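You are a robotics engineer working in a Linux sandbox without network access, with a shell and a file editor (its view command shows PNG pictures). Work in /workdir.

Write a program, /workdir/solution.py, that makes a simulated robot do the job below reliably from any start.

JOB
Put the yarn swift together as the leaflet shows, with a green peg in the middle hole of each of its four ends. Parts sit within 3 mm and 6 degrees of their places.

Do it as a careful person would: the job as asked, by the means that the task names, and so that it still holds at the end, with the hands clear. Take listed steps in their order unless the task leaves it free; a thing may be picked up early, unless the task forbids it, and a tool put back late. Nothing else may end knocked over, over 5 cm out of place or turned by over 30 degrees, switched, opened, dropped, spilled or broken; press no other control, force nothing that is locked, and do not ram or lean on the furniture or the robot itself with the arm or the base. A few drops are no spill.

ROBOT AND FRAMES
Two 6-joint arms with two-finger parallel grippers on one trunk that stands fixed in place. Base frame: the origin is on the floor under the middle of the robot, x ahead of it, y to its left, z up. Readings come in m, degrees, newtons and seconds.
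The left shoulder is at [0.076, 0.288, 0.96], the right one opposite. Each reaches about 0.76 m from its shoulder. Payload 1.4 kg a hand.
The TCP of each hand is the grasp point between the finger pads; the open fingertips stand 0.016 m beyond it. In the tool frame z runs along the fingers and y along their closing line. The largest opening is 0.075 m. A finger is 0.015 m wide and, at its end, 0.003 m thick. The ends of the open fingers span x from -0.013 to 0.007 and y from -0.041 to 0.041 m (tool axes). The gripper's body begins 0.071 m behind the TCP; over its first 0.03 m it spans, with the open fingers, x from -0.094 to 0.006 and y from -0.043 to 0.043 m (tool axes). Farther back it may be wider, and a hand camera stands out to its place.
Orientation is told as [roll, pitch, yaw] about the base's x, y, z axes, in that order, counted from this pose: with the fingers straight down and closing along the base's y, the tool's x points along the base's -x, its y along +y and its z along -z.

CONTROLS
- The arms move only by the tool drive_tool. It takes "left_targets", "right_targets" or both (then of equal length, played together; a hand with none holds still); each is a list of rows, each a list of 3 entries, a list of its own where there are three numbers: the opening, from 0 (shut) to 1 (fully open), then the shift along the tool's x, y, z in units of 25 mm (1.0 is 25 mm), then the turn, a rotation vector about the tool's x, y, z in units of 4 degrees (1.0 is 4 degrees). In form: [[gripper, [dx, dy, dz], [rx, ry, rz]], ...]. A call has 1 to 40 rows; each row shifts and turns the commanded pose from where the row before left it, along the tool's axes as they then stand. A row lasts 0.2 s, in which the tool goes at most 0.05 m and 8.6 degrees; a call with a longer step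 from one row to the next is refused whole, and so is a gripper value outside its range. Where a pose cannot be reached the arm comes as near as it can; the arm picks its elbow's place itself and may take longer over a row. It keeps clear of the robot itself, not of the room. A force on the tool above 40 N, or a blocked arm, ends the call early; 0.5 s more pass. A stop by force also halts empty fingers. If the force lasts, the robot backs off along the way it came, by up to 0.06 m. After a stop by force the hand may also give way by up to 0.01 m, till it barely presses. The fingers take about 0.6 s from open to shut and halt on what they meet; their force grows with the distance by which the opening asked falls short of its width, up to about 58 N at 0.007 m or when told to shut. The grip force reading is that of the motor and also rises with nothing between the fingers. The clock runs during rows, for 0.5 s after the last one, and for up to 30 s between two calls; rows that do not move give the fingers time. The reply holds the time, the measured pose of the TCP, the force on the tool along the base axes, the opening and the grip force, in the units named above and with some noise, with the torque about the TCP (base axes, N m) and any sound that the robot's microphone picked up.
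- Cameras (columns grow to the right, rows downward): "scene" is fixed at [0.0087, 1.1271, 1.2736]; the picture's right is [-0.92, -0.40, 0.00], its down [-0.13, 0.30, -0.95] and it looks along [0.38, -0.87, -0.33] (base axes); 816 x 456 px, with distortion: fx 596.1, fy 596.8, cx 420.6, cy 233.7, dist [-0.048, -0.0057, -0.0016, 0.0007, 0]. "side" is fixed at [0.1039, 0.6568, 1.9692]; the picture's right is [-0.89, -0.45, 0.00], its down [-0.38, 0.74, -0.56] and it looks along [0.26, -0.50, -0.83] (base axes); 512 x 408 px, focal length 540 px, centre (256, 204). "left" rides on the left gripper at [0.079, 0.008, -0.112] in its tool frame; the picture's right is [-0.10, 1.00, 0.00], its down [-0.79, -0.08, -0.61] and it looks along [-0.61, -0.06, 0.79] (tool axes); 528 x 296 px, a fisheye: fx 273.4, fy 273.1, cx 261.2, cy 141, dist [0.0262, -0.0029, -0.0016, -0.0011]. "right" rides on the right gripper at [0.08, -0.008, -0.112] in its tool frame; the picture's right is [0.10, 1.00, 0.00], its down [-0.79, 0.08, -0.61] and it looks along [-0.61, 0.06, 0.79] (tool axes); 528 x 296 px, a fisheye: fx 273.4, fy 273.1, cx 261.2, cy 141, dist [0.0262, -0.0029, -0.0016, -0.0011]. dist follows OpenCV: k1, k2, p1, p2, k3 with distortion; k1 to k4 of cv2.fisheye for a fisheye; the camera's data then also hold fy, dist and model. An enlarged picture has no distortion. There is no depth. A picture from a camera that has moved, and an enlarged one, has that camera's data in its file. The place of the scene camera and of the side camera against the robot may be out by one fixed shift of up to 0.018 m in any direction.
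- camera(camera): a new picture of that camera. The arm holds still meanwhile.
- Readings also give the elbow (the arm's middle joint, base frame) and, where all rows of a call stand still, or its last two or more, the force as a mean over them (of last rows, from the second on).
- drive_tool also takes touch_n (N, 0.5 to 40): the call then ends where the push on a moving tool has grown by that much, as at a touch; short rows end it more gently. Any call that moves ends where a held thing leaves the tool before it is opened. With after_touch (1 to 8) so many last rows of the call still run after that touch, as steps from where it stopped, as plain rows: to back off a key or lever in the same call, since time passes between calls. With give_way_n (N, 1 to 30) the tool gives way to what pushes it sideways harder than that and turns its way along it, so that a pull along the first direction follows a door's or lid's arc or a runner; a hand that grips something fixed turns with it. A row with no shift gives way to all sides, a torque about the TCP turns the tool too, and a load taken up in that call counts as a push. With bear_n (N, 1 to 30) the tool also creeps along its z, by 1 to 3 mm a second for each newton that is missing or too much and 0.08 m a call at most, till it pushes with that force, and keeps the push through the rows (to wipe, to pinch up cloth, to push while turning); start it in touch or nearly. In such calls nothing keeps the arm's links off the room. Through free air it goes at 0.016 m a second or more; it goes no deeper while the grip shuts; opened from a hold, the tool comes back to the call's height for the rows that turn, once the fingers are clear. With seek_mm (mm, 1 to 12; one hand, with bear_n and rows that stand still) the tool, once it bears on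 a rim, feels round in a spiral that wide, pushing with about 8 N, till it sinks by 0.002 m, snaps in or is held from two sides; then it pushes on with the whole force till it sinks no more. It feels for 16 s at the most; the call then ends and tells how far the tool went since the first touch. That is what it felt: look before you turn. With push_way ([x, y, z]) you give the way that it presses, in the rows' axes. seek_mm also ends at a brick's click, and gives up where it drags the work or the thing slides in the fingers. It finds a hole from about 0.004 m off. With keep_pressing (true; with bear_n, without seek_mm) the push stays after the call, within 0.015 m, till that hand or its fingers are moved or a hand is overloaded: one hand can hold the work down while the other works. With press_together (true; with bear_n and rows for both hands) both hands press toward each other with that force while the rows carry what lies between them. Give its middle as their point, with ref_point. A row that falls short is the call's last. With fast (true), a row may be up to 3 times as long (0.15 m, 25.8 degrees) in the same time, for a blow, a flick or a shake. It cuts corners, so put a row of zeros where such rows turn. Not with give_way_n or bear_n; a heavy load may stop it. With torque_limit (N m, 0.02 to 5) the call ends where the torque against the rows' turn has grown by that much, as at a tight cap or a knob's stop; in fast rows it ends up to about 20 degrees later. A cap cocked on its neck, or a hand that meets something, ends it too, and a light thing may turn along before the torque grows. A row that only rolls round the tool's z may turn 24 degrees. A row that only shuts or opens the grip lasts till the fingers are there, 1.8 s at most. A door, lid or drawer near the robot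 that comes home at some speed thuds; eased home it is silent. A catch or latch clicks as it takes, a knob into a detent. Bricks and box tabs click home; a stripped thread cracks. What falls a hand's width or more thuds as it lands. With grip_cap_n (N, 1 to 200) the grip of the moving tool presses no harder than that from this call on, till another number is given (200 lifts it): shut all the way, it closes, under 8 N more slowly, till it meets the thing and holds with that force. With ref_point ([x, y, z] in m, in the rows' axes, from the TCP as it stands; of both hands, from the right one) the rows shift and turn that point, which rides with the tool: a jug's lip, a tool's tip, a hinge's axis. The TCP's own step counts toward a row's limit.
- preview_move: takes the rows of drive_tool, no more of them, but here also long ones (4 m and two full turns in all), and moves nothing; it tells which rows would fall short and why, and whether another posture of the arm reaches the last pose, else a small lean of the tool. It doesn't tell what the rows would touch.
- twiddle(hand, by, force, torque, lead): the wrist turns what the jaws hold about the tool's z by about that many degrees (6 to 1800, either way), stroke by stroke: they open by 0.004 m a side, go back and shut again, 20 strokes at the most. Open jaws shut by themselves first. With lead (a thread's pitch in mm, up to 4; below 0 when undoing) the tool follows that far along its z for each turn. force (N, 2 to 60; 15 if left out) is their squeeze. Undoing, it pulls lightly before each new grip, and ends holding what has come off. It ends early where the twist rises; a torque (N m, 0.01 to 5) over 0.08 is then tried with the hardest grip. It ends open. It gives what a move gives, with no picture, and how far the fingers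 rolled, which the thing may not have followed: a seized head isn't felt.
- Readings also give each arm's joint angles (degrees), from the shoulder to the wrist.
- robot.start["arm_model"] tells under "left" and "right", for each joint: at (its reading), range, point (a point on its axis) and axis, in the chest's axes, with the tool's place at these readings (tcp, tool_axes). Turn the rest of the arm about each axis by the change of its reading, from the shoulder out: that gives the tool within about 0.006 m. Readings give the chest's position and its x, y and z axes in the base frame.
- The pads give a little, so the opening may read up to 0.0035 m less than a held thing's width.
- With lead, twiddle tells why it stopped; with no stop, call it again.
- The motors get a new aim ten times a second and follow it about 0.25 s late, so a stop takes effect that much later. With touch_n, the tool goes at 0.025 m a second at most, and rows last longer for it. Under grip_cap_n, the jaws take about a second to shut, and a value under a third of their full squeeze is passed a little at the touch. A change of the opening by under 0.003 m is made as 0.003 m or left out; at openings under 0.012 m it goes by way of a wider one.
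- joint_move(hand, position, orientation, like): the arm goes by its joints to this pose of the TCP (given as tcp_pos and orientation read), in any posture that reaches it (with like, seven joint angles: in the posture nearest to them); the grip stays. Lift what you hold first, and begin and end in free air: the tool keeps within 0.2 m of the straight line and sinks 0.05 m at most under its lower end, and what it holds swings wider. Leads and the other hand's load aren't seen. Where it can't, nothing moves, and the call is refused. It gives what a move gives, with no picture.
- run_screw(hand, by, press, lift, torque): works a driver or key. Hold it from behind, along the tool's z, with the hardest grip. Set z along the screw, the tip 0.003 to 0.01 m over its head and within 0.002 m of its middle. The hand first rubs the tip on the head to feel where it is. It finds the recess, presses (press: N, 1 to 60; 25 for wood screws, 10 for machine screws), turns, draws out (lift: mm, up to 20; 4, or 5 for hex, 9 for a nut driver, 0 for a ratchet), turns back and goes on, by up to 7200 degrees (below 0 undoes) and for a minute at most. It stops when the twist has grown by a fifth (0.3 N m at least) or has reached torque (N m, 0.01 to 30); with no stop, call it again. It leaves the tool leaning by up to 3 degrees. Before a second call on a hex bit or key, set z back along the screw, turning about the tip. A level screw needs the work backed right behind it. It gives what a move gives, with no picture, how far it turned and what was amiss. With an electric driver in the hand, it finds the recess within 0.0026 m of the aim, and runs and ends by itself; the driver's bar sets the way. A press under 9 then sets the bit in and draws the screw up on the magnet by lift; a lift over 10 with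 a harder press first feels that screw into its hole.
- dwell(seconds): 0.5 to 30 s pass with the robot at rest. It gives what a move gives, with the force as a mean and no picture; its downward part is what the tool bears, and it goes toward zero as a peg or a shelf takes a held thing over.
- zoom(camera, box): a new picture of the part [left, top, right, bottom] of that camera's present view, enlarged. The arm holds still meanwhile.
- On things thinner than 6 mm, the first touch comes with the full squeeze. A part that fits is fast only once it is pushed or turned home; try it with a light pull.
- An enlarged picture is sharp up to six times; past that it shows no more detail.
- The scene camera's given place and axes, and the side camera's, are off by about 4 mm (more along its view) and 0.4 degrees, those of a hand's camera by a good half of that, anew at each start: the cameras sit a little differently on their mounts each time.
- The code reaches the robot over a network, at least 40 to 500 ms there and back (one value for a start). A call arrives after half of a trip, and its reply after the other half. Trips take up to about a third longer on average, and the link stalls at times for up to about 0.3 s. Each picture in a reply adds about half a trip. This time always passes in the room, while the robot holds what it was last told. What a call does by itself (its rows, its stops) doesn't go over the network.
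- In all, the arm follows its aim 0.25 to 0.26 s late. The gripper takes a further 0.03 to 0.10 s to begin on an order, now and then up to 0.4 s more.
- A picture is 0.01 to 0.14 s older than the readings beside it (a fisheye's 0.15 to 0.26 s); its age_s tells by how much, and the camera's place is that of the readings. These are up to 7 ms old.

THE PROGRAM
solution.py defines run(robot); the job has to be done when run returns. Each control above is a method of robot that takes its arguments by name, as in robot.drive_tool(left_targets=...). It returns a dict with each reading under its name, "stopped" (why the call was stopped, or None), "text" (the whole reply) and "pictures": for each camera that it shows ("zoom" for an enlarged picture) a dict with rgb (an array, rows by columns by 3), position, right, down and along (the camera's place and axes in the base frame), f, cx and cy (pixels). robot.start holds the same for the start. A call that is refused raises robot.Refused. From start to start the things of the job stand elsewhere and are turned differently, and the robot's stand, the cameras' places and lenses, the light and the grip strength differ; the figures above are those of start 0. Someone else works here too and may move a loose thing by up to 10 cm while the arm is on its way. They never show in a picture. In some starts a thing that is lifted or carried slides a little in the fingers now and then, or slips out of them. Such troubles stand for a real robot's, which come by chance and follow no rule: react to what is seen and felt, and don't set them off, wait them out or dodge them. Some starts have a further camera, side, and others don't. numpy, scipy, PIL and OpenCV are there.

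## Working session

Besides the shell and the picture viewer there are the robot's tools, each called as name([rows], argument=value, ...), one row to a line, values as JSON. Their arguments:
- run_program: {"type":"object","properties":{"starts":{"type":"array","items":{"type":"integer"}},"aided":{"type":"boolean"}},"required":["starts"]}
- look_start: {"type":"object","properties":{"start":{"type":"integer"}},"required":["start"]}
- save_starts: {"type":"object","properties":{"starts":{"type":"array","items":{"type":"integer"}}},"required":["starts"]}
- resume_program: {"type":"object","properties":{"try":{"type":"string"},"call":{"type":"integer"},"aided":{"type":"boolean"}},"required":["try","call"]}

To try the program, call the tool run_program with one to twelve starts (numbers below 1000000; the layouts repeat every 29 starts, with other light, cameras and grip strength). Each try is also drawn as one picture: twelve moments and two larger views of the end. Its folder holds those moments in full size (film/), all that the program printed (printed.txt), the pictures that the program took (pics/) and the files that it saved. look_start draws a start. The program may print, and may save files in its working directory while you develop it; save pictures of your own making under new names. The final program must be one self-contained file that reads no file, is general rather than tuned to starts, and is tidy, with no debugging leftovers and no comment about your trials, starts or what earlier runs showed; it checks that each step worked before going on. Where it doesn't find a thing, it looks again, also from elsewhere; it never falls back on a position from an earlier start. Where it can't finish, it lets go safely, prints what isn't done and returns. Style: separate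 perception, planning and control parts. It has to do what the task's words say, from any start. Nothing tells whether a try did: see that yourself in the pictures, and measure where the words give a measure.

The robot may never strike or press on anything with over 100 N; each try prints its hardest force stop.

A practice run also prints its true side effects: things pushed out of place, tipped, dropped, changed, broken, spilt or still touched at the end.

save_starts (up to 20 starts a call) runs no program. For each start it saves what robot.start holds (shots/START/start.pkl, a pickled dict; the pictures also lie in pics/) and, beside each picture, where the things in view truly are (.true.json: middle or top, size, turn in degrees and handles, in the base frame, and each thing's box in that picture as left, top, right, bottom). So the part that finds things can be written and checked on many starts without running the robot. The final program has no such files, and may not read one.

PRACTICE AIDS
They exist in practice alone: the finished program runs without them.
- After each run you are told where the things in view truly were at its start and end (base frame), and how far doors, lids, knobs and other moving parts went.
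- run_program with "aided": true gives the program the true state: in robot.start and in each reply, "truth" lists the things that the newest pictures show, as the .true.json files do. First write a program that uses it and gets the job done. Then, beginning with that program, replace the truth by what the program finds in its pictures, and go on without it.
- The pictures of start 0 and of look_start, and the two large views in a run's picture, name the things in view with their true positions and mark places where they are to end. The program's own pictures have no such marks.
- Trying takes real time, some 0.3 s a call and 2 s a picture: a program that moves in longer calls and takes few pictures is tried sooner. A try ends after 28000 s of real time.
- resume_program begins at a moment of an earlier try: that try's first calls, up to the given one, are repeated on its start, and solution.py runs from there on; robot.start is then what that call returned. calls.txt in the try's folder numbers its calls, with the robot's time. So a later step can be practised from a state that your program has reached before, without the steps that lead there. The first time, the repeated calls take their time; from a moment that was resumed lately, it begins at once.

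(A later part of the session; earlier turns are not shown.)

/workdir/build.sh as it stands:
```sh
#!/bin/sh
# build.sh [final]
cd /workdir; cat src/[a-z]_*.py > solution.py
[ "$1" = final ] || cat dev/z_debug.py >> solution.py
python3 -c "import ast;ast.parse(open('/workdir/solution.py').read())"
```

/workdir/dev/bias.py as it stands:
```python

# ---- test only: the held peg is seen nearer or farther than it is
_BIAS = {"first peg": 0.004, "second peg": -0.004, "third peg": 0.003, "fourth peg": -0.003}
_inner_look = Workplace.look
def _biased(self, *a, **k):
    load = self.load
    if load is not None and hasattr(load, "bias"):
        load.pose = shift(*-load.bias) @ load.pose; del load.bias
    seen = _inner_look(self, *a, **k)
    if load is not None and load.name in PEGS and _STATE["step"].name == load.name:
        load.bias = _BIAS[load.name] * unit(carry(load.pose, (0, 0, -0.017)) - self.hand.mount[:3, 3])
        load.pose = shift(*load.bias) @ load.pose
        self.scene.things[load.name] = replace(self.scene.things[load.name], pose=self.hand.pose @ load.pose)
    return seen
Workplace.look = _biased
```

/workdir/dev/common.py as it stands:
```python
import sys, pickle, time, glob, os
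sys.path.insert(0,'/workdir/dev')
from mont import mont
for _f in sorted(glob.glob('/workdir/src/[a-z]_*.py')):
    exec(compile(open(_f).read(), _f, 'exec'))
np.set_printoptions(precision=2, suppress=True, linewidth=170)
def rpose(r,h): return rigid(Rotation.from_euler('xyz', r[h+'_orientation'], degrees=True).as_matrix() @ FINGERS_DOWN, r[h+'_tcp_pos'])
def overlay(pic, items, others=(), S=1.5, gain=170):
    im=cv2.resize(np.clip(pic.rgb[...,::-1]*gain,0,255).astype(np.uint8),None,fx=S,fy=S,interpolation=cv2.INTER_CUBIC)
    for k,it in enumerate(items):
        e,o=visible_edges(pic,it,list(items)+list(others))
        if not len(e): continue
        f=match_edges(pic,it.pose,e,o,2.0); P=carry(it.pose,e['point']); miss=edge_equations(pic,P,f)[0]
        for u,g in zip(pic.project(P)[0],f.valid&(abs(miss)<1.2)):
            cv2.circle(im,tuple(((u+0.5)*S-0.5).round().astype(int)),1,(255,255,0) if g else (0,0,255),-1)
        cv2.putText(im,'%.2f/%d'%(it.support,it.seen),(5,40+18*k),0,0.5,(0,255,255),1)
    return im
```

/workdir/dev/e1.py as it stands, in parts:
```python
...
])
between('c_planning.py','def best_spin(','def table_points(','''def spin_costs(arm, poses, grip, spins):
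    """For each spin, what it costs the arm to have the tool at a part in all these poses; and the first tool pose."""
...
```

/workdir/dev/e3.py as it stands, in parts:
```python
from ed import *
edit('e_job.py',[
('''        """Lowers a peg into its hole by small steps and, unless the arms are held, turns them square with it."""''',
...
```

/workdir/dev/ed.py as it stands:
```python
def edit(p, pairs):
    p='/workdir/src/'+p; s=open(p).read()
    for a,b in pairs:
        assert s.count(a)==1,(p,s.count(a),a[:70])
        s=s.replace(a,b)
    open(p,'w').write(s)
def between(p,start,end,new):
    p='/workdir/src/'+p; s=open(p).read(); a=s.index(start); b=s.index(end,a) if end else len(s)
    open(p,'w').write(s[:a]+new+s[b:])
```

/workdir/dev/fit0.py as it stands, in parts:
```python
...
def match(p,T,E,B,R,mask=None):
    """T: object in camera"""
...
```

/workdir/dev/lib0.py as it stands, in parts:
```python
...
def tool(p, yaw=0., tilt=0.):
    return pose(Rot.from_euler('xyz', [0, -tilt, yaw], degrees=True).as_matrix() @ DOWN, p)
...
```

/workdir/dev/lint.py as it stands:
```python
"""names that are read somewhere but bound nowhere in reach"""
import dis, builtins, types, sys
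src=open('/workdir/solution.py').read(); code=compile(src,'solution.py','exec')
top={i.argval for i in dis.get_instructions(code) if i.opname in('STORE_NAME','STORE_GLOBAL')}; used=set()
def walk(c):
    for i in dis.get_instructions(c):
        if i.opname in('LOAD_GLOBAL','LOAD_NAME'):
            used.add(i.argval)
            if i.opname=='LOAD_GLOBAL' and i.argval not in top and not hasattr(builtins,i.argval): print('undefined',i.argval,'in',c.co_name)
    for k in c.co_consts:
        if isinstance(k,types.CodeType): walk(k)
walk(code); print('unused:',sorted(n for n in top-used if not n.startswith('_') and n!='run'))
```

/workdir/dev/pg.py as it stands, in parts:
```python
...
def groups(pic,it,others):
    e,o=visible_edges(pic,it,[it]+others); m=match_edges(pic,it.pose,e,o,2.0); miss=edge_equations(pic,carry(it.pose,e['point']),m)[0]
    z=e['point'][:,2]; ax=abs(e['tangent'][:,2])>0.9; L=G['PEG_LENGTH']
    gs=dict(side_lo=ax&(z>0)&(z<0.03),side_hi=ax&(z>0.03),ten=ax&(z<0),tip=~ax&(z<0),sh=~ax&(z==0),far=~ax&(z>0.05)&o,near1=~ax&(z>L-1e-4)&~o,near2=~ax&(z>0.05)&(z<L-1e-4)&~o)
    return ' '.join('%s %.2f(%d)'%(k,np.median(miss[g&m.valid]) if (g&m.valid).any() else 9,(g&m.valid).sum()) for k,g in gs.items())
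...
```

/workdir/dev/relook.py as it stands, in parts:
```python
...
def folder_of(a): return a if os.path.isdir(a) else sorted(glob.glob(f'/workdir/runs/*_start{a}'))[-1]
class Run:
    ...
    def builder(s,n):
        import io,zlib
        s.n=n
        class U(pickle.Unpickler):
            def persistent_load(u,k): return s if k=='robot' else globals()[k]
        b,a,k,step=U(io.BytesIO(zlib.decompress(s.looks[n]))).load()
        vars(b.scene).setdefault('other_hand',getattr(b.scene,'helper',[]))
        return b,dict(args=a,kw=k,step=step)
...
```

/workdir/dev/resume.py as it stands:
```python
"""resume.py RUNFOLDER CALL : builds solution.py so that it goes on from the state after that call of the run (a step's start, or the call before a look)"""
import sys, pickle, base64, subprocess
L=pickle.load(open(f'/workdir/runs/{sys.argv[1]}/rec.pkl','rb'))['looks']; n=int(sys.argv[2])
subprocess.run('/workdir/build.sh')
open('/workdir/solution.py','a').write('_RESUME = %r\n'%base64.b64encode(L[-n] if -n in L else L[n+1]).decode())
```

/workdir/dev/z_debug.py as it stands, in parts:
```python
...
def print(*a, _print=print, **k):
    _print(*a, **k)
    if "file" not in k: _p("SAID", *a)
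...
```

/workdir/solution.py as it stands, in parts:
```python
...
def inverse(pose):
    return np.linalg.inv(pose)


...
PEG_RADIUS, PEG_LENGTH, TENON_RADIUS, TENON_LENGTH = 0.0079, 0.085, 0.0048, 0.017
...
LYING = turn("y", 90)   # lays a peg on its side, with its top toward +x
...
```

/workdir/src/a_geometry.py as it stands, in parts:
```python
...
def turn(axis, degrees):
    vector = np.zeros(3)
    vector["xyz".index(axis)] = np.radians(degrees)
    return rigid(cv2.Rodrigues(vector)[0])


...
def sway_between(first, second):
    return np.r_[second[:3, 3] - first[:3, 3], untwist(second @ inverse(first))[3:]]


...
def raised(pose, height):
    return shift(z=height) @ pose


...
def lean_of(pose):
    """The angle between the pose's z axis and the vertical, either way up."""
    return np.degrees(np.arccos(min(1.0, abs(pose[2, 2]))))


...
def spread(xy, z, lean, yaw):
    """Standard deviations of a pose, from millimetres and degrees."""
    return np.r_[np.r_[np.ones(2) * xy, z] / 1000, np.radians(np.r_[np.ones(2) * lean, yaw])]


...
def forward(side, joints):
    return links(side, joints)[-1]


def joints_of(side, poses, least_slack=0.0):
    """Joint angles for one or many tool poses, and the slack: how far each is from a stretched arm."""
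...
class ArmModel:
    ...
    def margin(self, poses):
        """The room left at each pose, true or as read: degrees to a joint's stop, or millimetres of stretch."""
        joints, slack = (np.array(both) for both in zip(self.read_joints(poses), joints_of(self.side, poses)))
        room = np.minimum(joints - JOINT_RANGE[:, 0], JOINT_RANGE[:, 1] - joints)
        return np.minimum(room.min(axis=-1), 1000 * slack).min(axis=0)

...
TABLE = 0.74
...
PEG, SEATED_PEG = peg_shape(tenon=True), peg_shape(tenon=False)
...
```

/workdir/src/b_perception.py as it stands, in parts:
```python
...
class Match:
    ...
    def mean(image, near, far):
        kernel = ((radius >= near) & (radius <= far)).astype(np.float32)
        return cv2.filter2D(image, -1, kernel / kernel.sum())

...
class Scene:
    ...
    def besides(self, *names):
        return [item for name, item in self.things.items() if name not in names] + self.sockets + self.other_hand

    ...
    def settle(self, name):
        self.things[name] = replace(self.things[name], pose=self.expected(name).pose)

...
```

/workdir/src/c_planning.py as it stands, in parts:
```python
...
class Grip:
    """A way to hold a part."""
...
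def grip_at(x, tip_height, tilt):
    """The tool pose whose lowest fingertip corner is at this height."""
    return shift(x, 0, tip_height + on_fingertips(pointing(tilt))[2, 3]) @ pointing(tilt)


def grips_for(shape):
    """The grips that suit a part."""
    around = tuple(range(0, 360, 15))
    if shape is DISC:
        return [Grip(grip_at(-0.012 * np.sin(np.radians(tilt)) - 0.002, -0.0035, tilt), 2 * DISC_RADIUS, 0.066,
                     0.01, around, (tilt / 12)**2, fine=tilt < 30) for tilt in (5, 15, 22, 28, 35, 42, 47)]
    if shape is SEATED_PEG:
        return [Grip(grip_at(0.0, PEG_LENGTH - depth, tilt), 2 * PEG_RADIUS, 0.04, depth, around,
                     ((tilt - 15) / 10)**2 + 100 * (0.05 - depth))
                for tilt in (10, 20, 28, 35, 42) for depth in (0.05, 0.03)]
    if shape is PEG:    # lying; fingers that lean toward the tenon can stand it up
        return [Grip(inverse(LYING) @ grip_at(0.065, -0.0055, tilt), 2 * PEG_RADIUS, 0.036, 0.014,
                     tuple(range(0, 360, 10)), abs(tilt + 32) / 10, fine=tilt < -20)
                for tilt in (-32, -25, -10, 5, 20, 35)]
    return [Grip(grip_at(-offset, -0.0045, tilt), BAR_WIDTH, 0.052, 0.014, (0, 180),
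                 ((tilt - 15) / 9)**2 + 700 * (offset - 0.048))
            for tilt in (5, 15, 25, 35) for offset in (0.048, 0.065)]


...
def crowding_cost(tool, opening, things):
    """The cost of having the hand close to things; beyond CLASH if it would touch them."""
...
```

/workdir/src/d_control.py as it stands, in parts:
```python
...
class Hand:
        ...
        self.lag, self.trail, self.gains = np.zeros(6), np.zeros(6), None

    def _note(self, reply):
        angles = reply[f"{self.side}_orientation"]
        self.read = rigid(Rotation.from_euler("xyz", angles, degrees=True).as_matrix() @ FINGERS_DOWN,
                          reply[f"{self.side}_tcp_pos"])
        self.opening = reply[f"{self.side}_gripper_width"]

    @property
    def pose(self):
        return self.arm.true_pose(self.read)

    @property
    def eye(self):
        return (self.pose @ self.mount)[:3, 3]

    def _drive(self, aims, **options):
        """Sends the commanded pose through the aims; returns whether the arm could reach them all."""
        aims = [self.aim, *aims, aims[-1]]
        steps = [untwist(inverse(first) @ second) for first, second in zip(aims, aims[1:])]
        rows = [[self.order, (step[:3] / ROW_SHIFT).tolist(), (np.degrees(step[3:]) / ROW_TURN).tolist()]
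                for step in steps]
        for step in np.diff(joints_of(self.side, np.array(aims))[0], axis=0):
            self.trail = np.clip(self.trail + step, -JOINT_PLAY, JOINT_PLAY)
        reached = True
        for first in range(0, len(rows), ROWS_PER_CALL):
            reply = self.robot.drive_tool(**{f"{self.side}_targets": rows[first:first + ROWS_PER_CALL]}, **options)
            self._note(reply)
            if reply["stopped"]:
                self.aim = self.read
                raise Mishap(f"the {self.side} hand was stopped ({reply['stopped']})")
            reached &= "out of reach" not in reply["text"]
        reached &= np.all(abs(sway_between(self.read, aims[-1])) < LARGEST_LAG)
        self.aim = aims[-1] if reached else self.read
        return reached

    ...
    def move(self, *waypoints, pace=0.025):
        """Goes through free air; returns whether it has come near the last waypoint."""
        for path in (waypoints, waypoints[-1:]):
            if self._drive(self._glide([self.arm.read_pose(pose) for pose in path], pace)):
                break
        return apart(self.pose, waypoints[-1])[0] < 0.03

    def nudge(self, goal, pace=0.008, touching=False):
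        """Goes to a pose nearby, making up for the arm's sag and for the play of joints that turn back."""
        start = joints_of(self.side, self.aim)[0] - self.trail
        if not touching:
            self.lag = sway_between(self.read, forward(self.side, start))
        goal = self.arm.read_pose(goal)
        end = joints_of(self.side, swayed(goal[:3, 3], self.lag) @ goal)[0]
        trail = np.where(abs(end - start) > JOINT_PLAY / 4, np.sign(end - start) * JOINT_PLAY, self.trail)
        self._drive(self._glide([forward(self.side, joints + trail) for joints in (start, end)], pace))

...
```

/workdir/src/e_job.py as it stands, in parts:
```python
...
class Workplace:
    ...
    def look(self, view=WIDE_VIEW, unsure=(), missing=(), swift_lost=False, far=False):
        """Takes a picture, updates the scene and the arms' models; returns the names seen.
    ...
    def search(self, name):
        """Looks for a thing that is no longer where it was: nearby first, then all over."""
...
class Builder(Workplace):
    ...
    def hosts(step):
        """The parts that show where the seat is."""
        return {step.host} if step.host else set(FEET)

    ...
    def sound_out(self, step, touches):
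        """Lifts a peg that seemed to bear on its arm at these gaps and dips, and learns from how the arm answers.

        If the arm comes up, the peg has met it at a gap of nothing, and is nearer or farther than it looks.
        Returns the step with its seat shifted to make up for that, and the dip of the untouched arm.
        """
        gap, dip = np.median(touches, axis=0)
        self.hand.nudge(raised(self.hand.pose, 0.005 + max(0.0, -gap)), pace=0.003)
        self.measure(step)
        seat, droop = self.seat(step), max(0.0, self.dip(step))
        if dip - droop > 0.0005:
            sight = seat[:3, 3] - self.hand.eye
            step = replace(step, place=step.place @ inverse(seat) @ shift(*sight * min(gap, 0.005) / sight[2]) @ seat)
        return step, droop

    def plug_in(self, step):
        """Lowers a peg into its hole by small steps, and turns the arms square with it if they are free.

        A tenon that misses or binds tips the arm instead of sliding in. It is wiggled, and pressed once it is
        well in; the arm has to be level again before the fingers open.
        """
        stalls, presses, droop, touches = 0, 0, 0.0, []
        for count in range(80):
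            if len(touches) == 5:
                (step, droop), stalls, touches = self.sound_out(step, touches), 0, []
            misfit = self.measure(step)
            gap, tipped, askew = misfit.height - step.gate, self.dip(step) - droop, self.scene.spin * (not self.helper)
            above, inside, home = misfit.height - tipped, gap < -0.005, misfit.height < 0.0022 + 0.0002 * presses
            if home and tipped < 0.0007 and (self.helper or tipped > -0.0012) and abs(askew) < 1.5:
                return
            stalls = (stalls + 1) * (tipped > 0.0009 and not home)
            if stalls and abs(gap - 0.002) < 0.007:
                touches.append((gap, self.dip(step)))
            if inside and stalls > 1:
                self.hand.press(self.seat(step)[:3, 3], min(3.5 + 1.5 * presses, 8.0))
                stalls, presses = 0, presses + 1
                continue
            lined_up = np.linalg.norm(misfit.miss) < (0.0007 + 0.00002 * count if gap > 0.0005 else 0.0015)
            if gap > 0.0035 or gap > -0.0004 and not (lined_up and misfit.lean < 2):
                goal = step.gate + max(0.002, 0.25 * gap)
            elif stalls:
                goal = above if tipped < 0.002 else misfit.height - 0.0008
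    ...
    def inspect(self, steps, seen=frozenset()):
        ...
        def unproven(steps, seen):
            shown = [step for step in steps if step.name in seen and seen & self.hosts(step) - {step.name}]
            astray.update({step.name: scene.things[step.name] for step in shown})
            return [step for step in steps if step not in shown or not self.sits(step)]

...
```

```bash
cd /workdir; awk '/#163 /{p=1} /#225 /{p=0} p' runs/056_start130/trace.txt | grep "nudge" | cut -c1-90; echo ...; grep -v "nudge err\|jaw " runs/056_start130/trace.txt | sed 's/ W\[[^]]*\]//; s/ t0.0//' | cut -c1-130 | awk '/#32[0-9] /{p=1} p' | head -60
```

```text
     nudge err[0.6 -1.2 -1.4] lag[-1.0 0.2 -1.5] F[-3 -1 -1] w14.6
     nudge err[-0.4 0.8 0.7] lag[-1.5 1.1 -0.5] F[1 0 2] w14.6
     nudge err[0.2 0.2 3.5] lag[-1.1 0.6 -1.0] F[-0 0 1] w14.6
     nudge err[1.3 0.3 3.0] lag[-1.5 0.8 -4.3] F[-1 -1 2] w14.6
     nudge err[0.8 1.7 2.9] lag[-2.6 0.7 -7.3] F[-1 -0 3] w14.6
     nudge err[1.3 0.8 2.6] lag[-3.3 -0.3 -10.4] F[1 -1 6] w14.6
     nudge err[0.7 1.3 -0.4] lag[-4.6 -1.1 -13.3] F[-2 -1 4] w14.6
     nudge err[1.6 -0.1 -0.3] lag[-5.2 -2.0 -12.9] F[1 0 4] w14.6
     nudge err[0.8 0.9 -0.1] lag[-6.8 -1.5 -12.7] F[2 1 2] w14.6
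     nudge err[1.0 0.6 -0.2] lag[-7.6 -2.0 -12.6] F[2 1 2] w14.6
     nudge err[0.4 1.3 -0.2] lag[-8.4 -2.4 -12.1] F[-0 -0 1] w14.6
     nudge err[1.2 0.4 -0.3] lag[-8.5 -3.7 -12.0] F[1 0 2] w14.6
     nudge err[1.0 0.7 -0.4] lag[-9.5 -3.9 -11.6] F[2 0 1] w14.6
     nudge err[0.9 1.2 -0.4] lag[-9.9 -4.2 -11.2] F[2 1 1] w14.6
     nudge err[0.0 0.6 -0.3] lag[-10.4 -5.0 -10.9] F[3 0 2] w14.6
     nudge err[1.3 -0.3 2.4] lag[-10.0 -5.1 -10.5] F[1 -0 3] w14.6
     nudge err[0.4 1.0 2.3] lag[-11.1 -4.5 -13.0] F[1 1 5] w14.6
     nudge err[0.5 0.9 2.2] lag[-11.3 -5.1 -15.0] F[0 1 5] w14.6
     nudge err[0.9 0.9 2.1] lag[-11.5 -5.4 -17.1] F[-2 -0 4] w14.6
     nudge err[1.1 0.7 2.2] lag[-12.0 -5.9 -19.0] F[-2 -0 6] w14.6
     nudge err[0.7 1.3 1.9] lag[-12.8 -6.4 -21.3] F[0 0 6] w14.6
     nudge err[0.8 0.9 0.1] lag[0.5 1.6 3.7] F[0 -0 6] w14.6
     nudge err[0.3 0.5 -0.1] lag[-0.3 0.9 3.5] F[-1 0 5] w14.6
     nudge err[1.4 1.6 0.0] lag[-0.3 0.4 3.5] F[1 1 5] w14.6
     nudge err[0.4 0.9 1.9] lag[-1.3 -1.0 3.5] F[1 1 6] w14.6
     nudge err[1.2 -0.2 0.2] lag[-1.6 -1.5 1.9] F[-2 -0 6] w14.6
     nudge err[0.1 0.5 0.2] lag[-2.7 -1.1 1.9] F[0 -0 5] w14.6
     nudge err[-0.1 -1.1 -4.8] lag[-2.8 -1.7 1.7] F[-0 -1 2] w14.6
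     nudge err[0.2 1.6 2.7] lag[-2.4 -0.3 6.5] F[1 0 3] w14.6
     nudge err[0.4 0.3 2.3] lag[-2.4 -1.7 3.5] F[0 1 4] w14.6
     nudge err[0.8 0.4 2.1] lag[-2.5 -1.8 1.2] F[-2 -0 5] w14.6
...
  #321 r p298 lo99 h15.8 m[2.3 0.4] l2.0 above12.2 dt[-1.74 9.00] spin-3.2
  #323 r p299 lo98 h15.8 m[2.2 0.4] l2.0 above12.3 dt[-1.72 9.00] spin-3.2
  #325 r p297 lo97 h15.9 m[2.1 0.4] l1.9 above12.5 dt[-1.66 9.00] spin-3.3
  #327 r p299 lo98 h15.8 m[2.1 0.4] l2.2 above12.2 dt[-1.73 9.00] spin-3.2
SAID Trying again: the second peg would not go in.
   > recover
   > ease_off
  #331 l p499 ft77 ba75 h8.9 m[7.1 17.7] l1.5 above8.9 dt[9.00 9.00] spin-3.2
  #333 l p392 p493 ft80 up99 h1.1 m[-0.6 -0.5] l1.3 above1.1 dt[9.00 -0.75] spin-7.1
  #335 l p495 ft99 lo99 up99 ba99 h1.8 m[-0.0 0.1] l2.4 above-1.4 hand[-0.9 0.1 0.5][-0.5 -2.8 0.2] dt[1.73 -0.22] spin-8.5
  #337 l p499 ft99 lo98 up99 ba94 h2.2 m[-0.3 0.3] l2.1 above1.0 hand[-0.9 0.1 0.6][-0.4 -2.9 0.2] dt[0.66 0.17] spin-7.8
  #339 l p499 ft99 lo97 up99 ba96 h2.4 m[-0.4 0.3] l2.2 above1.9 hand[-0.9 0.1 0.8][-0.5 -3.1 0.2] dt[0.29 0.03] spin-7.3
  #341 l p499 ft99 lo98 up99 ba96 h2.5 m[-0.5 0.2] l2.1 above1.9 hand[-0.8 0.1 0.9][-0.5 -3.3 0.2] dt[0.34 -0.02] spin-6.8
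  #343 l p499 ft99 lo96 up98 ba93 h2.6 m[-0.5 0.3] l2.2 above1.8 hand[-0.5 0.1 1.1][-0.5 -3.7 0.2] dt[0.10 0.07] spin-6.6
   > let_go
   > steady left tilt 20 spin 0
TAKE fourth peg #346 t=784.4 left tilt 20 x0 spins 0 0 cost 0 at [0.364 0.119 0.790]
  #349 l p499 ft99 lo97 up99 ba90 spin-6.7
  #351 l p499 ft99 lo99 up99 ba93 spin-6.6
  #353 l p494 ft99 lo99 up99 ba97 spin-6.6
  #355 l p496 ft99 lo99 up99 ba95 spin-6.6
  #358 l p498 ft99 lo99 up99 ba98 h0.5 m[0.1 -0.3] l0.9 above0.6 dt[-0.04 0.01] spin-6.6
  #361 r p298 lo99 up99 ba92 h36.2 m[3.9 3.7] l1.9 above38.9 dt[1.60 0.16] spin-7.4
   > plug_in
  #362 r p292 lo99 h36.1 m[3.8 3.6] l1.8 above38.5 dt[1.50 9.00] spin-7.7
  #364 r p294 lo99 h16.7 m[2.2 -0.3] l1.5 above18.9 dt[1.34 9.00] spin-7.5
  #366 r p298 lo99 h15.9 m[2.5 -1.5] l0.8 above17.3 dt[0.88 9.00] spin-7.4
  #368 r p298 lo99 h15.9 m[2.8 -1.5] l0.6 above16.9 dt[0.72 9.00] spin-6.9
  #370 r p296 lo99 h15.9 m[3.5 -1.0] l0.5 above16.8 dt[0.66 9.00] spin-6.7
  #372 r p296 lo99 h15.8 m[3.6 -0.7] l0.4 above16.8 dt[0.66 9.00] spin-6.7
  #374 r p294 lo99 h15.8 m[3.7 -0.2] l0.2 above16.5 dt[0.54 9.00] spin-6.5
  #376 r p296 lo99 h15.7 m[3.8 -0.2] l0.2 above16.3 dt[0.52 9.00] spin-6.4
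  #378 r p298 lo99 h15.7 m[3.6 1.0] l0.4 above16.2 dt[0.44 9.00] spin-6.4
  #380 r p293 lo99 h15.8 m[3.6 1.0] l0.4 above16.4 dt[0.48 9.00] spin-6.6
  #382 r p298 lo99 h15.7 m[3.6 0.9] l0.4 above16.5 dt[0.61 9.00] spin-6.6
  #384 r p296 lo99 h15.7 m[3.1 0.8] l0.2 above16.1 dt[0.41 9.00] spin-6.8
  #386 r p296 lo99 h15.7 m[3.0 0.9] l0.3 above16.0 dt[0.37 9.00] spin-6.8
  #388 r p297 lo99 h15.7 m[3.1 0.9] l0.2 above15.9 dt[0.29 9.00] spin-6.6
  #390 r p298 lo99 h15.7 m[3.1 0.9] l0.5 above15.8 dt[0.26 9.00] spin-6.1
  #392 r p296 lo99 h15.7 m[3.3 0.8] l0.5 above15.8 dt[0.23 9.00] spin-5.7
  #394 r p295 lo99 h15.7 m[3.4 0.8] l0.3 above15.7 dt[0.18 9.00] spin-5.4
  #396 r p294 lo99 h15.7 m[3.5 0.8] l0.4 above15.5 dt[0.10 9.00] spin-5.0
  #398 r p294 lo99 h15.7 m[3.7 0.7] l0.5 above15.5 dt[0.08 9.00] spin-4.8
  #400 r p294 lo98 h15.8 m[3.8 0.6] l0.6 above15.5 dt[0.08 9.00] spin-4.5
  #402 r p294 lo99 h15.7 m[3.9 0.6] l0.5 above15.3 dt[-0.05 9.00] spin-4.1
  #404 r p294 lo99 h15.8 m[4.0 0.6] l0.3 above15.3 dt[-0.09 9.00] spin-4.0
  #406 r p293 lo99 h15.8 m[4.1 0.4] l0.4 above15.4 dt[-0.03 9.00] spin-3.9
  #408 r p293 lo99 h15.9 m[4.2 0.4] l0.6 above15.3 dt[-0.13 9.00] spin-4.1
  #410 r p294 lo99 h15.8 m[4.3 0.4] l0.4 above15.3 dt[-0.11 9.00] spin-4.3
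  #412 r p294 lo99 h15.8 m[4.3 0.3] l0.5 above15.2 dt[-0.18 9.00] spin-4.6
  #414 r p293 lo99 h15.8 m[4.3 0.3] l0.4 above15.1 dt[-0.18 9.00] spin-5.0
  #416 r p293 lo99 h15.9 m[4.3 0.2] l0.6 above15.2 dt[-0.20 9.00] spin-6.1
  #418 r p295 lo99 h15.8 m[4.2 0.2] l0.5 above15.1 dt[-0.24 9.00] spin-6.3
  #420 r p298 lo99 h15.8 m[4.2 0.2] l0.5 above15.0 dt[-0.26 9.00] spin-6.6
  #422 r p298 lo98 h15.1 m[-0.0 -0.9] l1.5 above14.4 dt[-0.25 9.00] spin-7.6
  #424 r p298 lo94 h10.8 m[0.3 0.1] l1.2 above11.0 dt[0.27 9.00] spin-8.6
  #426 r p299 lo99 h3.1 m[0.3 0.2] l1.4 above4.1 dt[0.68 9.00] spin-9.2
  #428 r p299 lo99 ba99 h-0.9 m[0.6 -0.2] l0.4 above-0.9 dt[0.21 9.00] spin-9.3
   > let_go
   > ease_off
```

```bash
cd /workdir; python3 - <<'EOF'
import glob,re,numpy as np
rows=[];free=[]
for f in sorted(glob.glob('/workdir/runs/05[0-5]_*/trace.txt')):
    L=open(f).read().split('\n')
    for i,l in enumerate(L):
        if l.startswith('   > plug_in'):
            seq=[];h=None
            for x in L[i+1:]:
                if x.startswith('   >') or x.startswith('SAID'): break
                m=re.match(r'  #(\d+) .* h(-?[\d.]+) m.* above(-?[\d.]+)',x)
                if m: h=float(m[2]); n=int(m[1]); tip=h-float(m[3])
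                m=re.search(r'lag\[(\S+) (\S+) (\S+)\]',x)
                if m and h is not None: seq.append((h,tip,*map(float,m.groups())))   # lag as it was at that look
            if not seq: continue
            s=np.array(seq); free+=list(s[(s[:,0]>18.5)&(s[:,1]<0.6)][:,2:])
            rows.append((s[:,4].min(),np.hypot(s[:,2],s[:,3]).max(),f[14:-10],len(s),s[s[:,4].argmin(),:2]))
free=np.array(free); print(len(free),free.mean(0),free.std(0),np.percentile(free[:,2],[0,0.5,1,5,50,95,100]))
print(len(rows),np.percentile([r[0] for r in rows],[0,1,5,25,50]),np.percentile([r[1] for r in rows],[50,75,95,99,100]))
for r in sorted(rows,key=lambda r:r[0])[:22]: print(r)
EOF
```

```text
514 [0.47315175 0.40680934 0.52470817] [1.09018391 1.12610185 1.61637788] [-5.9   -3.761 -3.387 -1.7    0.4    3.5    6.1  ]
154 [-12.    -10.941  -4.035  -1.7    -0.8  ] [ 2.26162982  3.00041586  4.48578078  6.27750256 17.1470114 ]
(np.float64(-12.0), np.float64(6.894200461257273), '055_start131', 42, array([3.6, 2. ]))
(np.float64(-11.1), np.float64(5.7306195127577615), '055_start124', 16, array([8.6, 1.1]))
(np.float64(-10.8), np.float64(17.147011401407536), '055_start126', 60, array([14.5,  1.3]))
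(np.float64(-9.6), np.float64(5.217278984298233), '054_start105', 20, array([3.8, 1.2]))
(np.float64(-5.9), np.float64(2.2671568097509267), '054_start118', 11, array([51.6, -0.2]))
(np.float64(-5.7), np.float64(4.220189569201839), '055_start124', 17, array([17. , -0.1]))
(np.float64(-4.9), np.float64(2.0), '055_start133', 10, array([46.2, -0.5]))
(np.float64(-4.1), np.float64(2.5495097567963922), '050_start103', 13, array([42.3, -0.2]))
(np.float64(-4.0), np.float64(5.024937810560445), '050_start92', 26, array([25.2,  5.6]))
(np.float64(-3.5), np.float64(1.8027756377319946), '050_start99', 9, array([50.4, -0.3]))
(np.float64(-3.4), np.float64(3.1016124838541645), '055_start128', 12, array([48.3, -0.8]))
(np.float64(-3.3), np.float64(1.5231546211727816), '054_start116', 17, array([19.2, -0.7]))
(np.float64(-3.2), np.float64(2.6248809496813372), '050_start96', 16, array([47.4, -0.3]))
(np.float64(-3.2), np.float64(2.1213203435596424), '054_start120', 11, array([22. , -0.5]))
(np.float64(-3.1), np.float64(3.1144823004794873), '054_start105', 32, array([16.2, -0.1]))
(np.float64(-3.0), np.float64(3.40587727318528), '050_start87', 80, array([11.2,  2.4]))
(np.float64(-3.0), np.float64(1.4142135623730951), '054_start122', 8, array([20.7, -0.5]))
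(np.float64(-2.8), np.float64(3.001666203960727), '050_start87', 8, array([48.5,  2.6]))
(np.float64(-2.7), np.float64(1.6552945357246849), '050_start103', 7, array([19.2, -1. ]))
(np.float64(-2.5), np.float64(1.9416487838947598), '050_start87', 10, array([13.4, -0.1]))
(np.float64(-2.4), np.float64(1.5524174696260025), '050_start100', 11, array([ 3.7, -0.8]))
(np.float64(-2.2), np.float64(3.8013155617496426), '050_start87', 80, array([22.5,  2.3]))
```

```bash
cd /workdir; grep -v "nudge err\|jaw " runs/056_start130/trace.txt | sed 's/ W\[[^]]*\]//; s/ t0.0//' | cut -c1-150 | awk '/#428 /{p=1} p' | head -100
```

```text
  #428 r p299 lo99 ba99 h-0.9 m[0.6 -0.2] l0.4 above-0.9 dt[0.21 9.00] spin-9.3
   > let_go
   > ease_off
  #431 l p295 p488 ft99 lo99 up99 ba98 h1.1 m[0.3 -0.3] l2.4 above1.2 hand[0.3 0.0 -1.5][0.1 3.1 0.5] dt[-0.00 -0.11] spin-8.3
   > let_go
  #435 r p297 lo99 up99 h-0.0 m[0.1 -0.1] l0.2 spin-8.3
STEP first peg #435 seat [0.356 -0.031 0.788] yaw 41 errors [-0.0 0.3 -0.5 2.1 0.9 0.8][4 -1 -3] [-0.1 0.4 -0.1 -2.4 -0.6 -3.2][-10 -3 4]
TAKE first peg #435 t=895.7 right tilt 20 x0 spins 0 0 cost 1 at [0.504 -0.242 0.764]
  #438 r p196 p299 grasp[-4.8 -1.0 103.0][-0.0 0.5 0.1] spin-8.3
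  #440 r p194 grasp[0.9 -1.1 63.7][0.3 0.1 -0.3] spin-8.3
  #442 r p195 grasp[-1.7 -2.6 -1.0][-0.1 0.2 0.1] spin-8.3
  #444 r p195 grasp[0.4 -1.3 -0.9][-0.2 0.1 0.2] spin-8.3
  #447 r p198 h12.9 m[148.5 -209.2] l1.0 above13.9 dt[9.00 9.00] spin-8.3
   > steady left tilt 20 spin 300
TAKE third peg #447 t=915.1 left tilt 20 x0 spins 300 300 cost 0 at [0.515 0.107 0.788]
  #450 l p299 ft99 lo99 up97 spin-8.1
SAID Trying again: the swift is not where it was.
   > recover
   > search_swift
  #456 r p199 p299 p399 p499 ft91 lo99 up99 ba98 h205.8 m[-72.5 -0.2] l3.9 above205.0 dt[-0.61 0.20] spin-8.1
  #459 r p198 p299 p399 p499 ft93 lo99 up98 ba98 h208.4 m[-72.5 1.2] l3.8 above207.8 dt[-0.45 0.19] spin-8.1
   > steady left tilt 20 spin 0
TAKE third peg #459 t=946.7 left tilt 20 x0 spins 0 0 cost 0 at [0.515 0.107 0.788]
  #462 l p299 ft99 lo99 up99 ba61 spin-7.4
SAID Trying again: the swift is not where it was.
   > recover
   > search_swift
  #468 r p197 p299 p399 p499 ft80 lo99 up98 ba86 h208.7 m[-73.0 1.1] l3.8 above207.9 dt[-0.58 0.21] spin-8.0
  #471 r p199 p299 p399 p499 ft90 lo99 up99 ba98 h208.1 m[-73.0 0.5] l3.8 above207.7 dt[-0.58 0.10] spin-8.0
   > steady left tilt 20 spin 0
TAKE third peg #471 t=976.2 left tilt 20 x0 spins 0 0 cost 0 at [0.516 0.106 0.788]
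  #474 l p299 ft99 lo99 up99 ba78 spin-8.2
SAID Trying again: the swift is not where it was.
   > recover
   > search_swift
  #480 r p198 p299 p399 p499 ft90 lo99 up97 ba98 h208.3 m[-73.1 1.4] l3.6 above207.5 dt[-0.47 0.22] spin-8.2
  #483 r p198 p299 p399 p499 ft93 lo99 up99 ba99 h208.5 m[-72.9 0.9] l3.7 above208.0 dt[-0.53 0.13] spin-8.0
   > steady left tilt 20 spin 0
TAKE third peg #483 t=1005.7 left tilt 20 x0 spins 0 0 cost 0 at [0.515 0.107 0.787]
  #486 l p299 ft99 lo99 up99 ba57 spin-7.4
SAID Trying again: the swift is not where it was.
   > recover
   > search_swift
  #492 r p198 p299 p399 p499 ft94 lo99 up99 ba99 h208.6 m[-72.6 -0.0] l4.1 above208.0 dt[-0.50 0.14] spin-8.0
   > search_swift
  #494 r p197 p299 p399 p499 ft85 lo99 up99 ba99 h208.3 m[-72.3 0.2] l3.8 above207.7 dt[-0.44 0.16] spin-8.0
  #497 r p197 p289 p499 ft88 lo96 up99 ba93 h43.4 m[-3.4 -2.1] l0.3 above43.1 dt[-0.32 0.17] spin-8.1
   > plug_in
  #498 r p197 p497 ft88 lo99 up99 ba99 h42.9 m[-3.3 -2.0] l0.1 above43.1 dt[-0.34 -0.10] spin-8.2
  #500 r p195 p499 ft92 lo99 up99 ba99 h27.2 m[-1.5 -1.2] l0.2 above27.3 dt[-0.28 -0.11] spin-8.3
  #502 r p194 p499 ft92 lo99 up99 ba99 h22.5 m[-3.2 0.2] l0.2 above22.6 dt[-0.28 -0.07] spin-8.3
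  #504 r p195 p499 ft90 lo99 up99 ba99 h21.2 m[-0.7 1.2] l0.3 above21.2 dt[-0.33 -0.07] spin-8.2
  #506 r p194 p499 ft94 lo99 up99 ba99 h23.2 m[-3.1 0.5] l0.3 above23.4 dt[-0.40 -0.10] spin-8.2
  #508 r p195 p498 ft94 lo99 up99 ba99 h21.3 m[-2.6 1.6] l0.2 above21.4 dt[-0.41 -0.11] spin-8.2
  #510 r p194 p498 ft92 lo99 up99 ba99 h22.4 m[-2.8 0.2] l0.3 above22.5 dt[-0.33 -0.13] spin-8.2
  #512 r p197 p498 ft92 lo99 up99 ba99 h20.1 m[-1.1 1.5] l0.2 above20.3 dt[-0.39 -0.10] spin-8.2
  #514 r p195 p499 ft90 lo99 up99 ba99 h20.6 m[-2.1 0.9] l0.1 above20.7 dt[-0.35 -0.10] spin-8.2
  #516 r p198 p498 ft92 lo99 up99 ba99 h18.6 m[-2.3 0.4] l0.2 above18.8 dt[-0.33 -0.15] spin-8.2
  #518 r p195 p499 ft94 lo99 up99 ba99 h17.5 m[-3.4 0.4] l0.2 above17.6 dt[-0.30 -0.09] spin-8.2
  #520 r p197 p498 ft93 lo98 up99 ba99 h16.7 m[-1.9 0.5] l0.9 above15.5 dt[-0.38 0.65] spin-8.2
  #522 r p193 p499 ft90 lo98 up99 ba99 h16.2 m[-0.8 0.3] l0.5 above16.4 dt[-0.34 -0.14] spin-8.2
  #524 r p199 p499 ft96 lo98 up83 ba99 h12.2 m[-0.1 0.1] l0.5 above12.5 dt[-0.31 -0.15] spin-8.3
  #526 r p199 p499 ft99 lo88 up97 ba99 h10.0 m[-0.1 -0.2] l0.1 above10.3 dt[-0.37 -0.15] spin-5.4
  #528 r p199 p496 lo92 up87 ba99 h7.3 m[-0.1 -0.2] l0.5 above7.5 dt[-0.36 -0.15] spin-1.0
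  #530 r p196 p499 lo92 up99 ba99 h4.2 m[-0.2 -0.3] l0.3 above4.4 dt[-0.13 -0.14]
   > let_go
  #533 r p199 p299 p498 lo99 up99 ba98 h0.1 m[-0.2 -0.2] l0.1
  #536 r p198 p299 p499 lo99 up99 ba95 h1.6 m[-0.7 0.1] l0.6
  #538 r p199 p299 p499 lo98 up96 ba86 h1.1 m[-0.7 -0.2] l1.1
  #540 r p198 p299 p499 ft97 lo96 up97 ba97 h-0.0 m[0.1 -0.4] l0.3
   > lose third peg [506.2 117.2 788.0]
STEP third peg #540 seat [0.505 0.118 0.788] yaw 49 errors [0.0 0.3 -0.5 2.0 0.9 0.9][4 -1 -3] [-0.2 0.2 0.1 -2.4 -0.4 -3.2][-10 -2 2]
   > search third peg
  #543 l p199 p299 p499 ft99 lo99 up99 ba93 p398
      p3[0.563 0.067 0.750]y-171l89.4
SAID Not finished: the third peg is out of reach. Not in place: third peg.
END real 1914s cpu 105s calls 544
```

View /workdir/runs/056_start130/film.png

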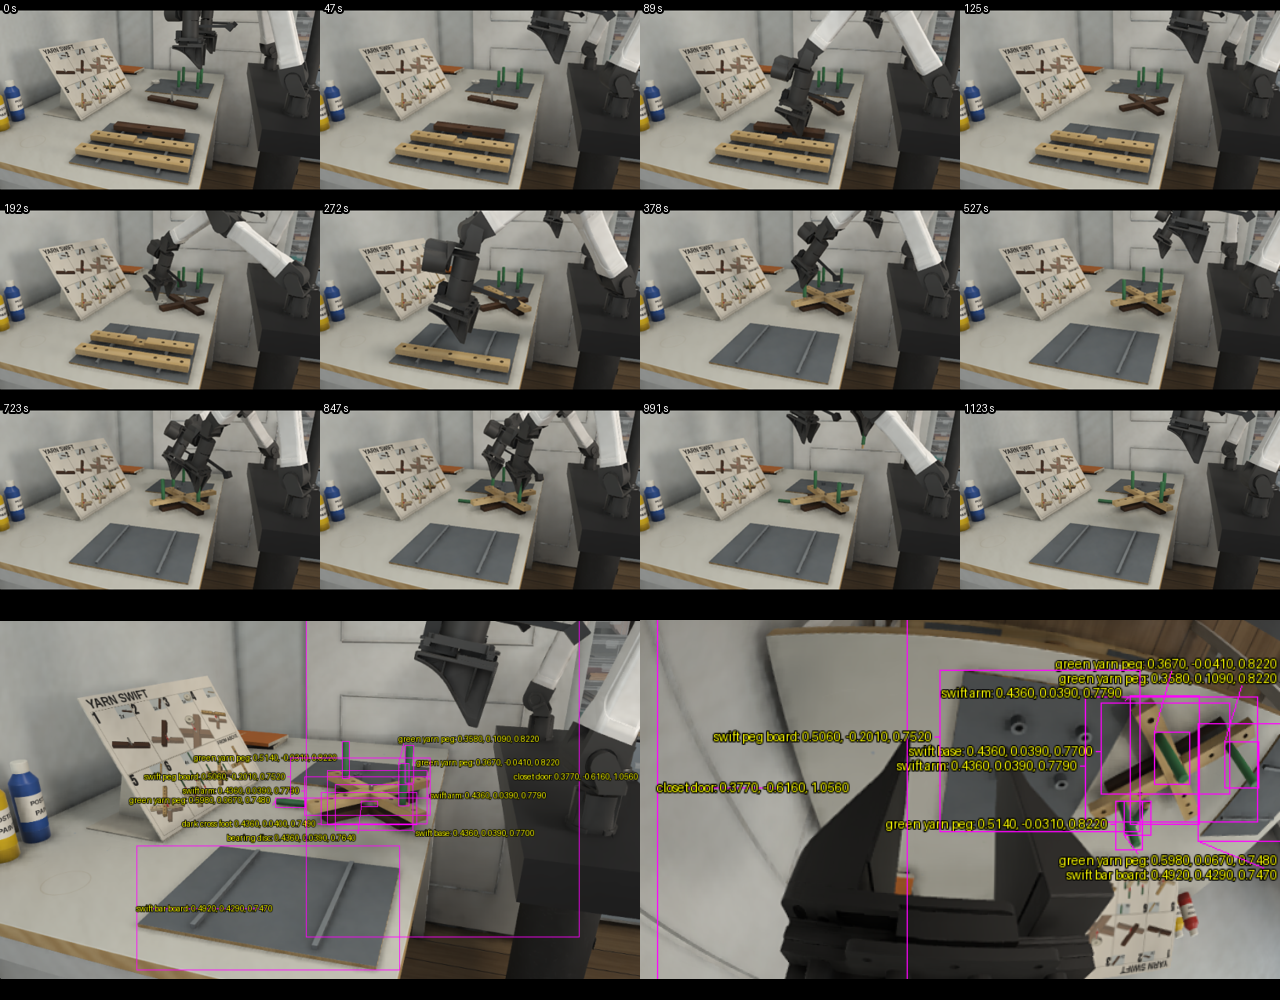

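```bash
cd /workdir; python3 - <<'EOF'
import sys; sys.path.insert(0,'dev')
from ed import *
edit('d_control.py',[
("""    def _drive(self, aims, **options):""",'''    @property
    def strain(self):
        """By how much the aim lies beyond the reading, apart from the joints' play; a push or the arm's weight cause it."""
        return sway_between(self.read, forward(self.side, joints_of(self.side, self.aim)[0] - self.trail))

    @property
    def bears_down(self):
        return self.strain[2] < -0.0045

    def _drive(self, aims, **options):'''),
("""            self.lag = sway_between(self.read, forward(self.side, start))
""","""            self.lag = np.clip(self.strain, -spread(8, 8, 3, 3), spread(8, 15, 3, 3))
""")])
edit('e_job.py',[
("""        If the arm comes up, the peg has met it at a gap of nothing, and is nearer or farther than it looks.
        Returns the step with its seat shifted to make up for that, and the dip of the untouched arm.
        \"\"\"
        gap, dip = np.median(touches, axis=0)
        self.hand.nudge(raised(self.hand.pose, 0.005 + max(0.0, -gap)), pace=0.003)
""","""        If it did bear, it met the arm at a gap of nothing, so it is nearer or farther than it looks.
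        Returns the step with its seat shifted to make up for that, and the dip of the untouched arm.
        \"\"\"
        (gap, dip), felt = np.median(touches, axis=0), self.hand.bears_down
        self.hand.move(raised(self.hand.pose, 0.007 + max(0.0, -gap)), pace=0.003)
"""),
("        if dip - droop > 0.0005:\n","        if felt or dip - droop > 0.0005:\n"),
("            if len(touches) == 5:\n","            if len(touches) >= 5:\n"),
("""            stalls = (stalls + 1) * (tipped > 0.0009 and not home)
            if stalls and abs(gap - 0.002) < 0.007:
                touches.append((gap, self.dip(step)))
""","""            stalls = (stalls + 1) * ((tipped > 0.0009 or self.hand.bears_down) and not home)
            if stalls and not inside and gap < 0.009:
                touches += [(gap, self.dip(step))] * (3 if self.hand.bears_down else 1)
""")])
EOF
./build.sh; python3 dev/lint.py; cd dev; python3 - <<'EOF'
import pickle
from relook import *
R=Run('/workdir/runs/056_start130'); print(sorted(R.files)[:5],len(R.files))
EOF
python3 relook.py runs/../../runs/056_start130 456 459 462 2>&1 | tail -3
```

```text
unused: []
[3, 5, 7, 10, 13] 245
    def folder_of(a): return a if os.path.isdir(a) else sorted(glob.glob(f'/workdir/runs/*_start{a}'))[-1]
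                                                        ~~~~~~~~~~~~~~~~~~~~~~~~~~~~~~~~~~~~~~~~~~~~~~^^^^
IndexError: list index out of range
```

```bash
cd /workdir/dev; python3 relook.py s130 456 459 462 2>&1 | tail -3
```

```text
456 ['base', 'cross foot', 'first peg', 'fourth peg', 'lower arm', 'second peg', 'third peg', 'upper arm'] 3 0.99/128 | 0.99/128 1.00/220 1.00/25 1.00/219 0.91/67 1.00/396 0.99/320 0.98/135 0.00/7 | 0.99/128 1.00/220 1.00/25 1.00/219 0.91/67 1.00/396 0.99/320 0.98/135
459 ['base', 'cross foot', 'first peg', 'fourth peg', 'lower arm', 'second peg', 'third peg', 'upper arm'] 7 1.00/219 | 1.00/218 | 1.00/14 | 1.00/27 | 0.98/128 1.00/219 1.00/27 1.00/218 0.93/67 1.00/396 0.98/320 0.98/137 0.00/8 | 0.98/128 1.00/218 1.00/27 1.00/218 0.93/67 1.00/396 0.98/320 0.98/137
462 ['base', 'cross foot', 'lower arm', 'second peg', 'upper arm'] 2 1.00/218 0.17/220 1.00/40 1.00/176 1.00/230 0.65/85 0.00/0 | 1.00/218 1.00/40 1.00/176 1.00/230 0.61/85
```

View /workdir/dev/m1.png

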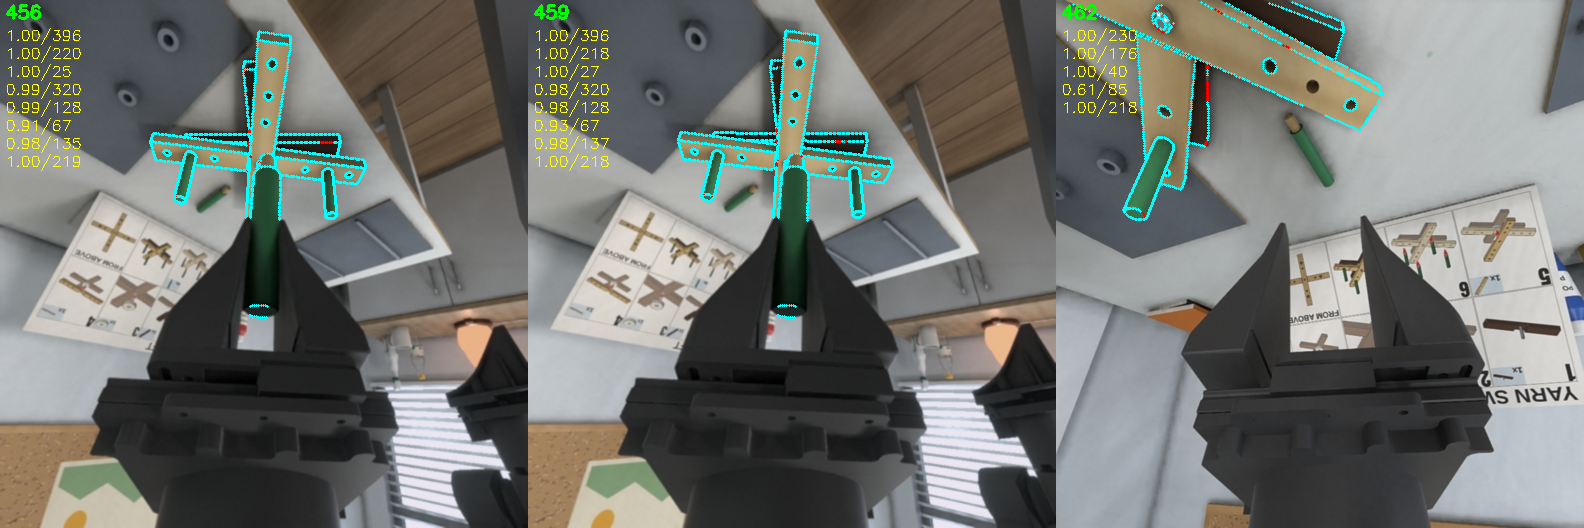

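```bash
cd /workdir; python3 - <<'EOF'
import sys; sys.path.insert(0,'dev')
from ed import *
edit('e_job.py',[("""            shown = [step for step in steps if step.name in seen and seen & self.hosts(step) - {step.name}]
""","""            shown = [step for step in steps if step.name in seen and seen & self.hosts(step) - {step.name}
                     and scene.things[step.name].seen > 60]
""")])
EOF
./build.sh; cd dev; cat > t91.py <<'EOF'
from relook import *
R=Run(folder_of('130')); b,seen,fits,q=R.look(543); sc=b.scene; name='third peg'; step=R.builder(543)[1]['step']
np.set_printoptions(precision=3,suppress=True,linewidth=200)
sc.settle(name); it=sc.things[name]; print(it.place,lean_of(it.pose),it.pose[:3,2])
for arm in b.arms:
  for grip in grips_for(PEG):
    tools=[it.pose@turn('z',s)@grip.tool for s in grip.spins]
    ok=[(round(float(min(arm.margin(t),arm.margin(raised(t,0.05))))),round(crowding_cost(t,grip.opening,sc.besides(name))),s) for t,s in zip(tools,grip.spins) if t[2,3]-abs(t[2,1])*grip.opening>=TABLE and t[2,2]<0]
    print(arm.side,round(90-np.degrees(np.arccos(grip.tool[2,2]))),ok)
EOF
python3 t91.py
```

```text
[0.563 0.067 0.75 ] 89.4402895679756 [ 1.     0.029 -0.01 ]
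left -32 [(-233, 0, 0), (-244, 17, 10), (-256, 248, 20), (-270, 394, 30), (-211, 396, 330), (-216, 250, 340), (-224, 18, 350)]
left -25 [(-212, 0, 0), (-225, 18, 10), (-238, 249, 20), (-253, 395, 30), (-185, 397, 330), (-192, 251, 340), (-201, 19, 350)]
left -10 [(-162, 0, 0), (-178, 19, 10), (-194, 252, 20), (-212, 398, 30), (-126, 399, 330), (-136, 254, 340), (-148, 20, 350)]
left 5 [(-107, 0, 0), (-125, 16, 10), (-143, 245, 20), (-163, 391, 30), (-63, 393, 330), (-76, 247, 340), (-90, 17, 350)]
left 20 [(-49, 0, 0), (-68, 17, 10), (-87, 247, 20), (-108, 393, 30), (-2, 395, 330), (-15, 249, 340), (-31, 18, 350)]
left 35 [(9, 141, 0), (-9, 124, 10), (-27, 249, 20), (-46, 395, 30), (52, 397, 330), (42, 251, 340), (26, 133, 350)]
right -32 [(-297, 0, 0), (-284, 17, 10), (-273, 248, 20), (-264, 394, 30), (-342, 396, 330), (-326, 250, 340), (-311, 18, 350)]
right -25 [(-277, 0, 0), (-262, 18, 10), (-248, 249, 20), (-237, 395, 30), (-327, 397, 330), (-310, 251, 340), (-293, 19, 350)]
right -10 [(-228, 0, 0), (-210, 19, 10), (-193, 252, 20), (-177, 398, 30), (-290, 399, 330), (-269, 254, 340), (-248, 20, 350)]
right 5 [(-176, 0, 0), (-154, 16, 10), (-134, 245, 20), (-116, 391, 30), (-244, 393, 330), (-221, 247, 340), (-198, 17, 350)]
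right 20 [(-121, 0, 0), (-99, 17, 10), (-77, 247, 20), (-58, 393, 30), (-193, 395, 330), (-169, 249, 340), (-145, 18, 350)]
right 35 [(-67, 141, 0), (-46, 124, 10), (-25, 249, 20), (-6, 395, 30), (-135, 397, 330), (-112, 251, 340), (-89, 133, 350)]
```

```bash
cd /workdir; python3 - <<'EOF'
import sys; sys.path.insert(0,'dev')
from ed import *
edit('c_planning.py',[("""        return [Grip(inverse(LYING) @ grip_at(0.065, -0.0055, tilt), 2 * PEG_RADIUS, 0.036, 0.014,
                     tuple(range(0, 360, 10)), abs(tilt + 32) / 10, fine=tilt < -20)
                for tilt in (-32, -25, -10, 5, 20, 35)]
""","""        return [Grip(inverse(LYING) @ grip_at(x, -0.0055, tilt), 2 * PEG_RADIUS, 0.036, 0.014,
                     tuple(range(0, 360, 10)), abs(tilt + 32) / 10, fine=tilt < -20 and x > 0.06)
                for x in (0.065, 0.025) for tilt in (-32, -25, -10, 5, 20, 28, 35, 42)]
""")])
EOF
python3 dev/resume.py 055_start130 174; cat dev/bias.py >> solution.py
```

```text
(no output)
```

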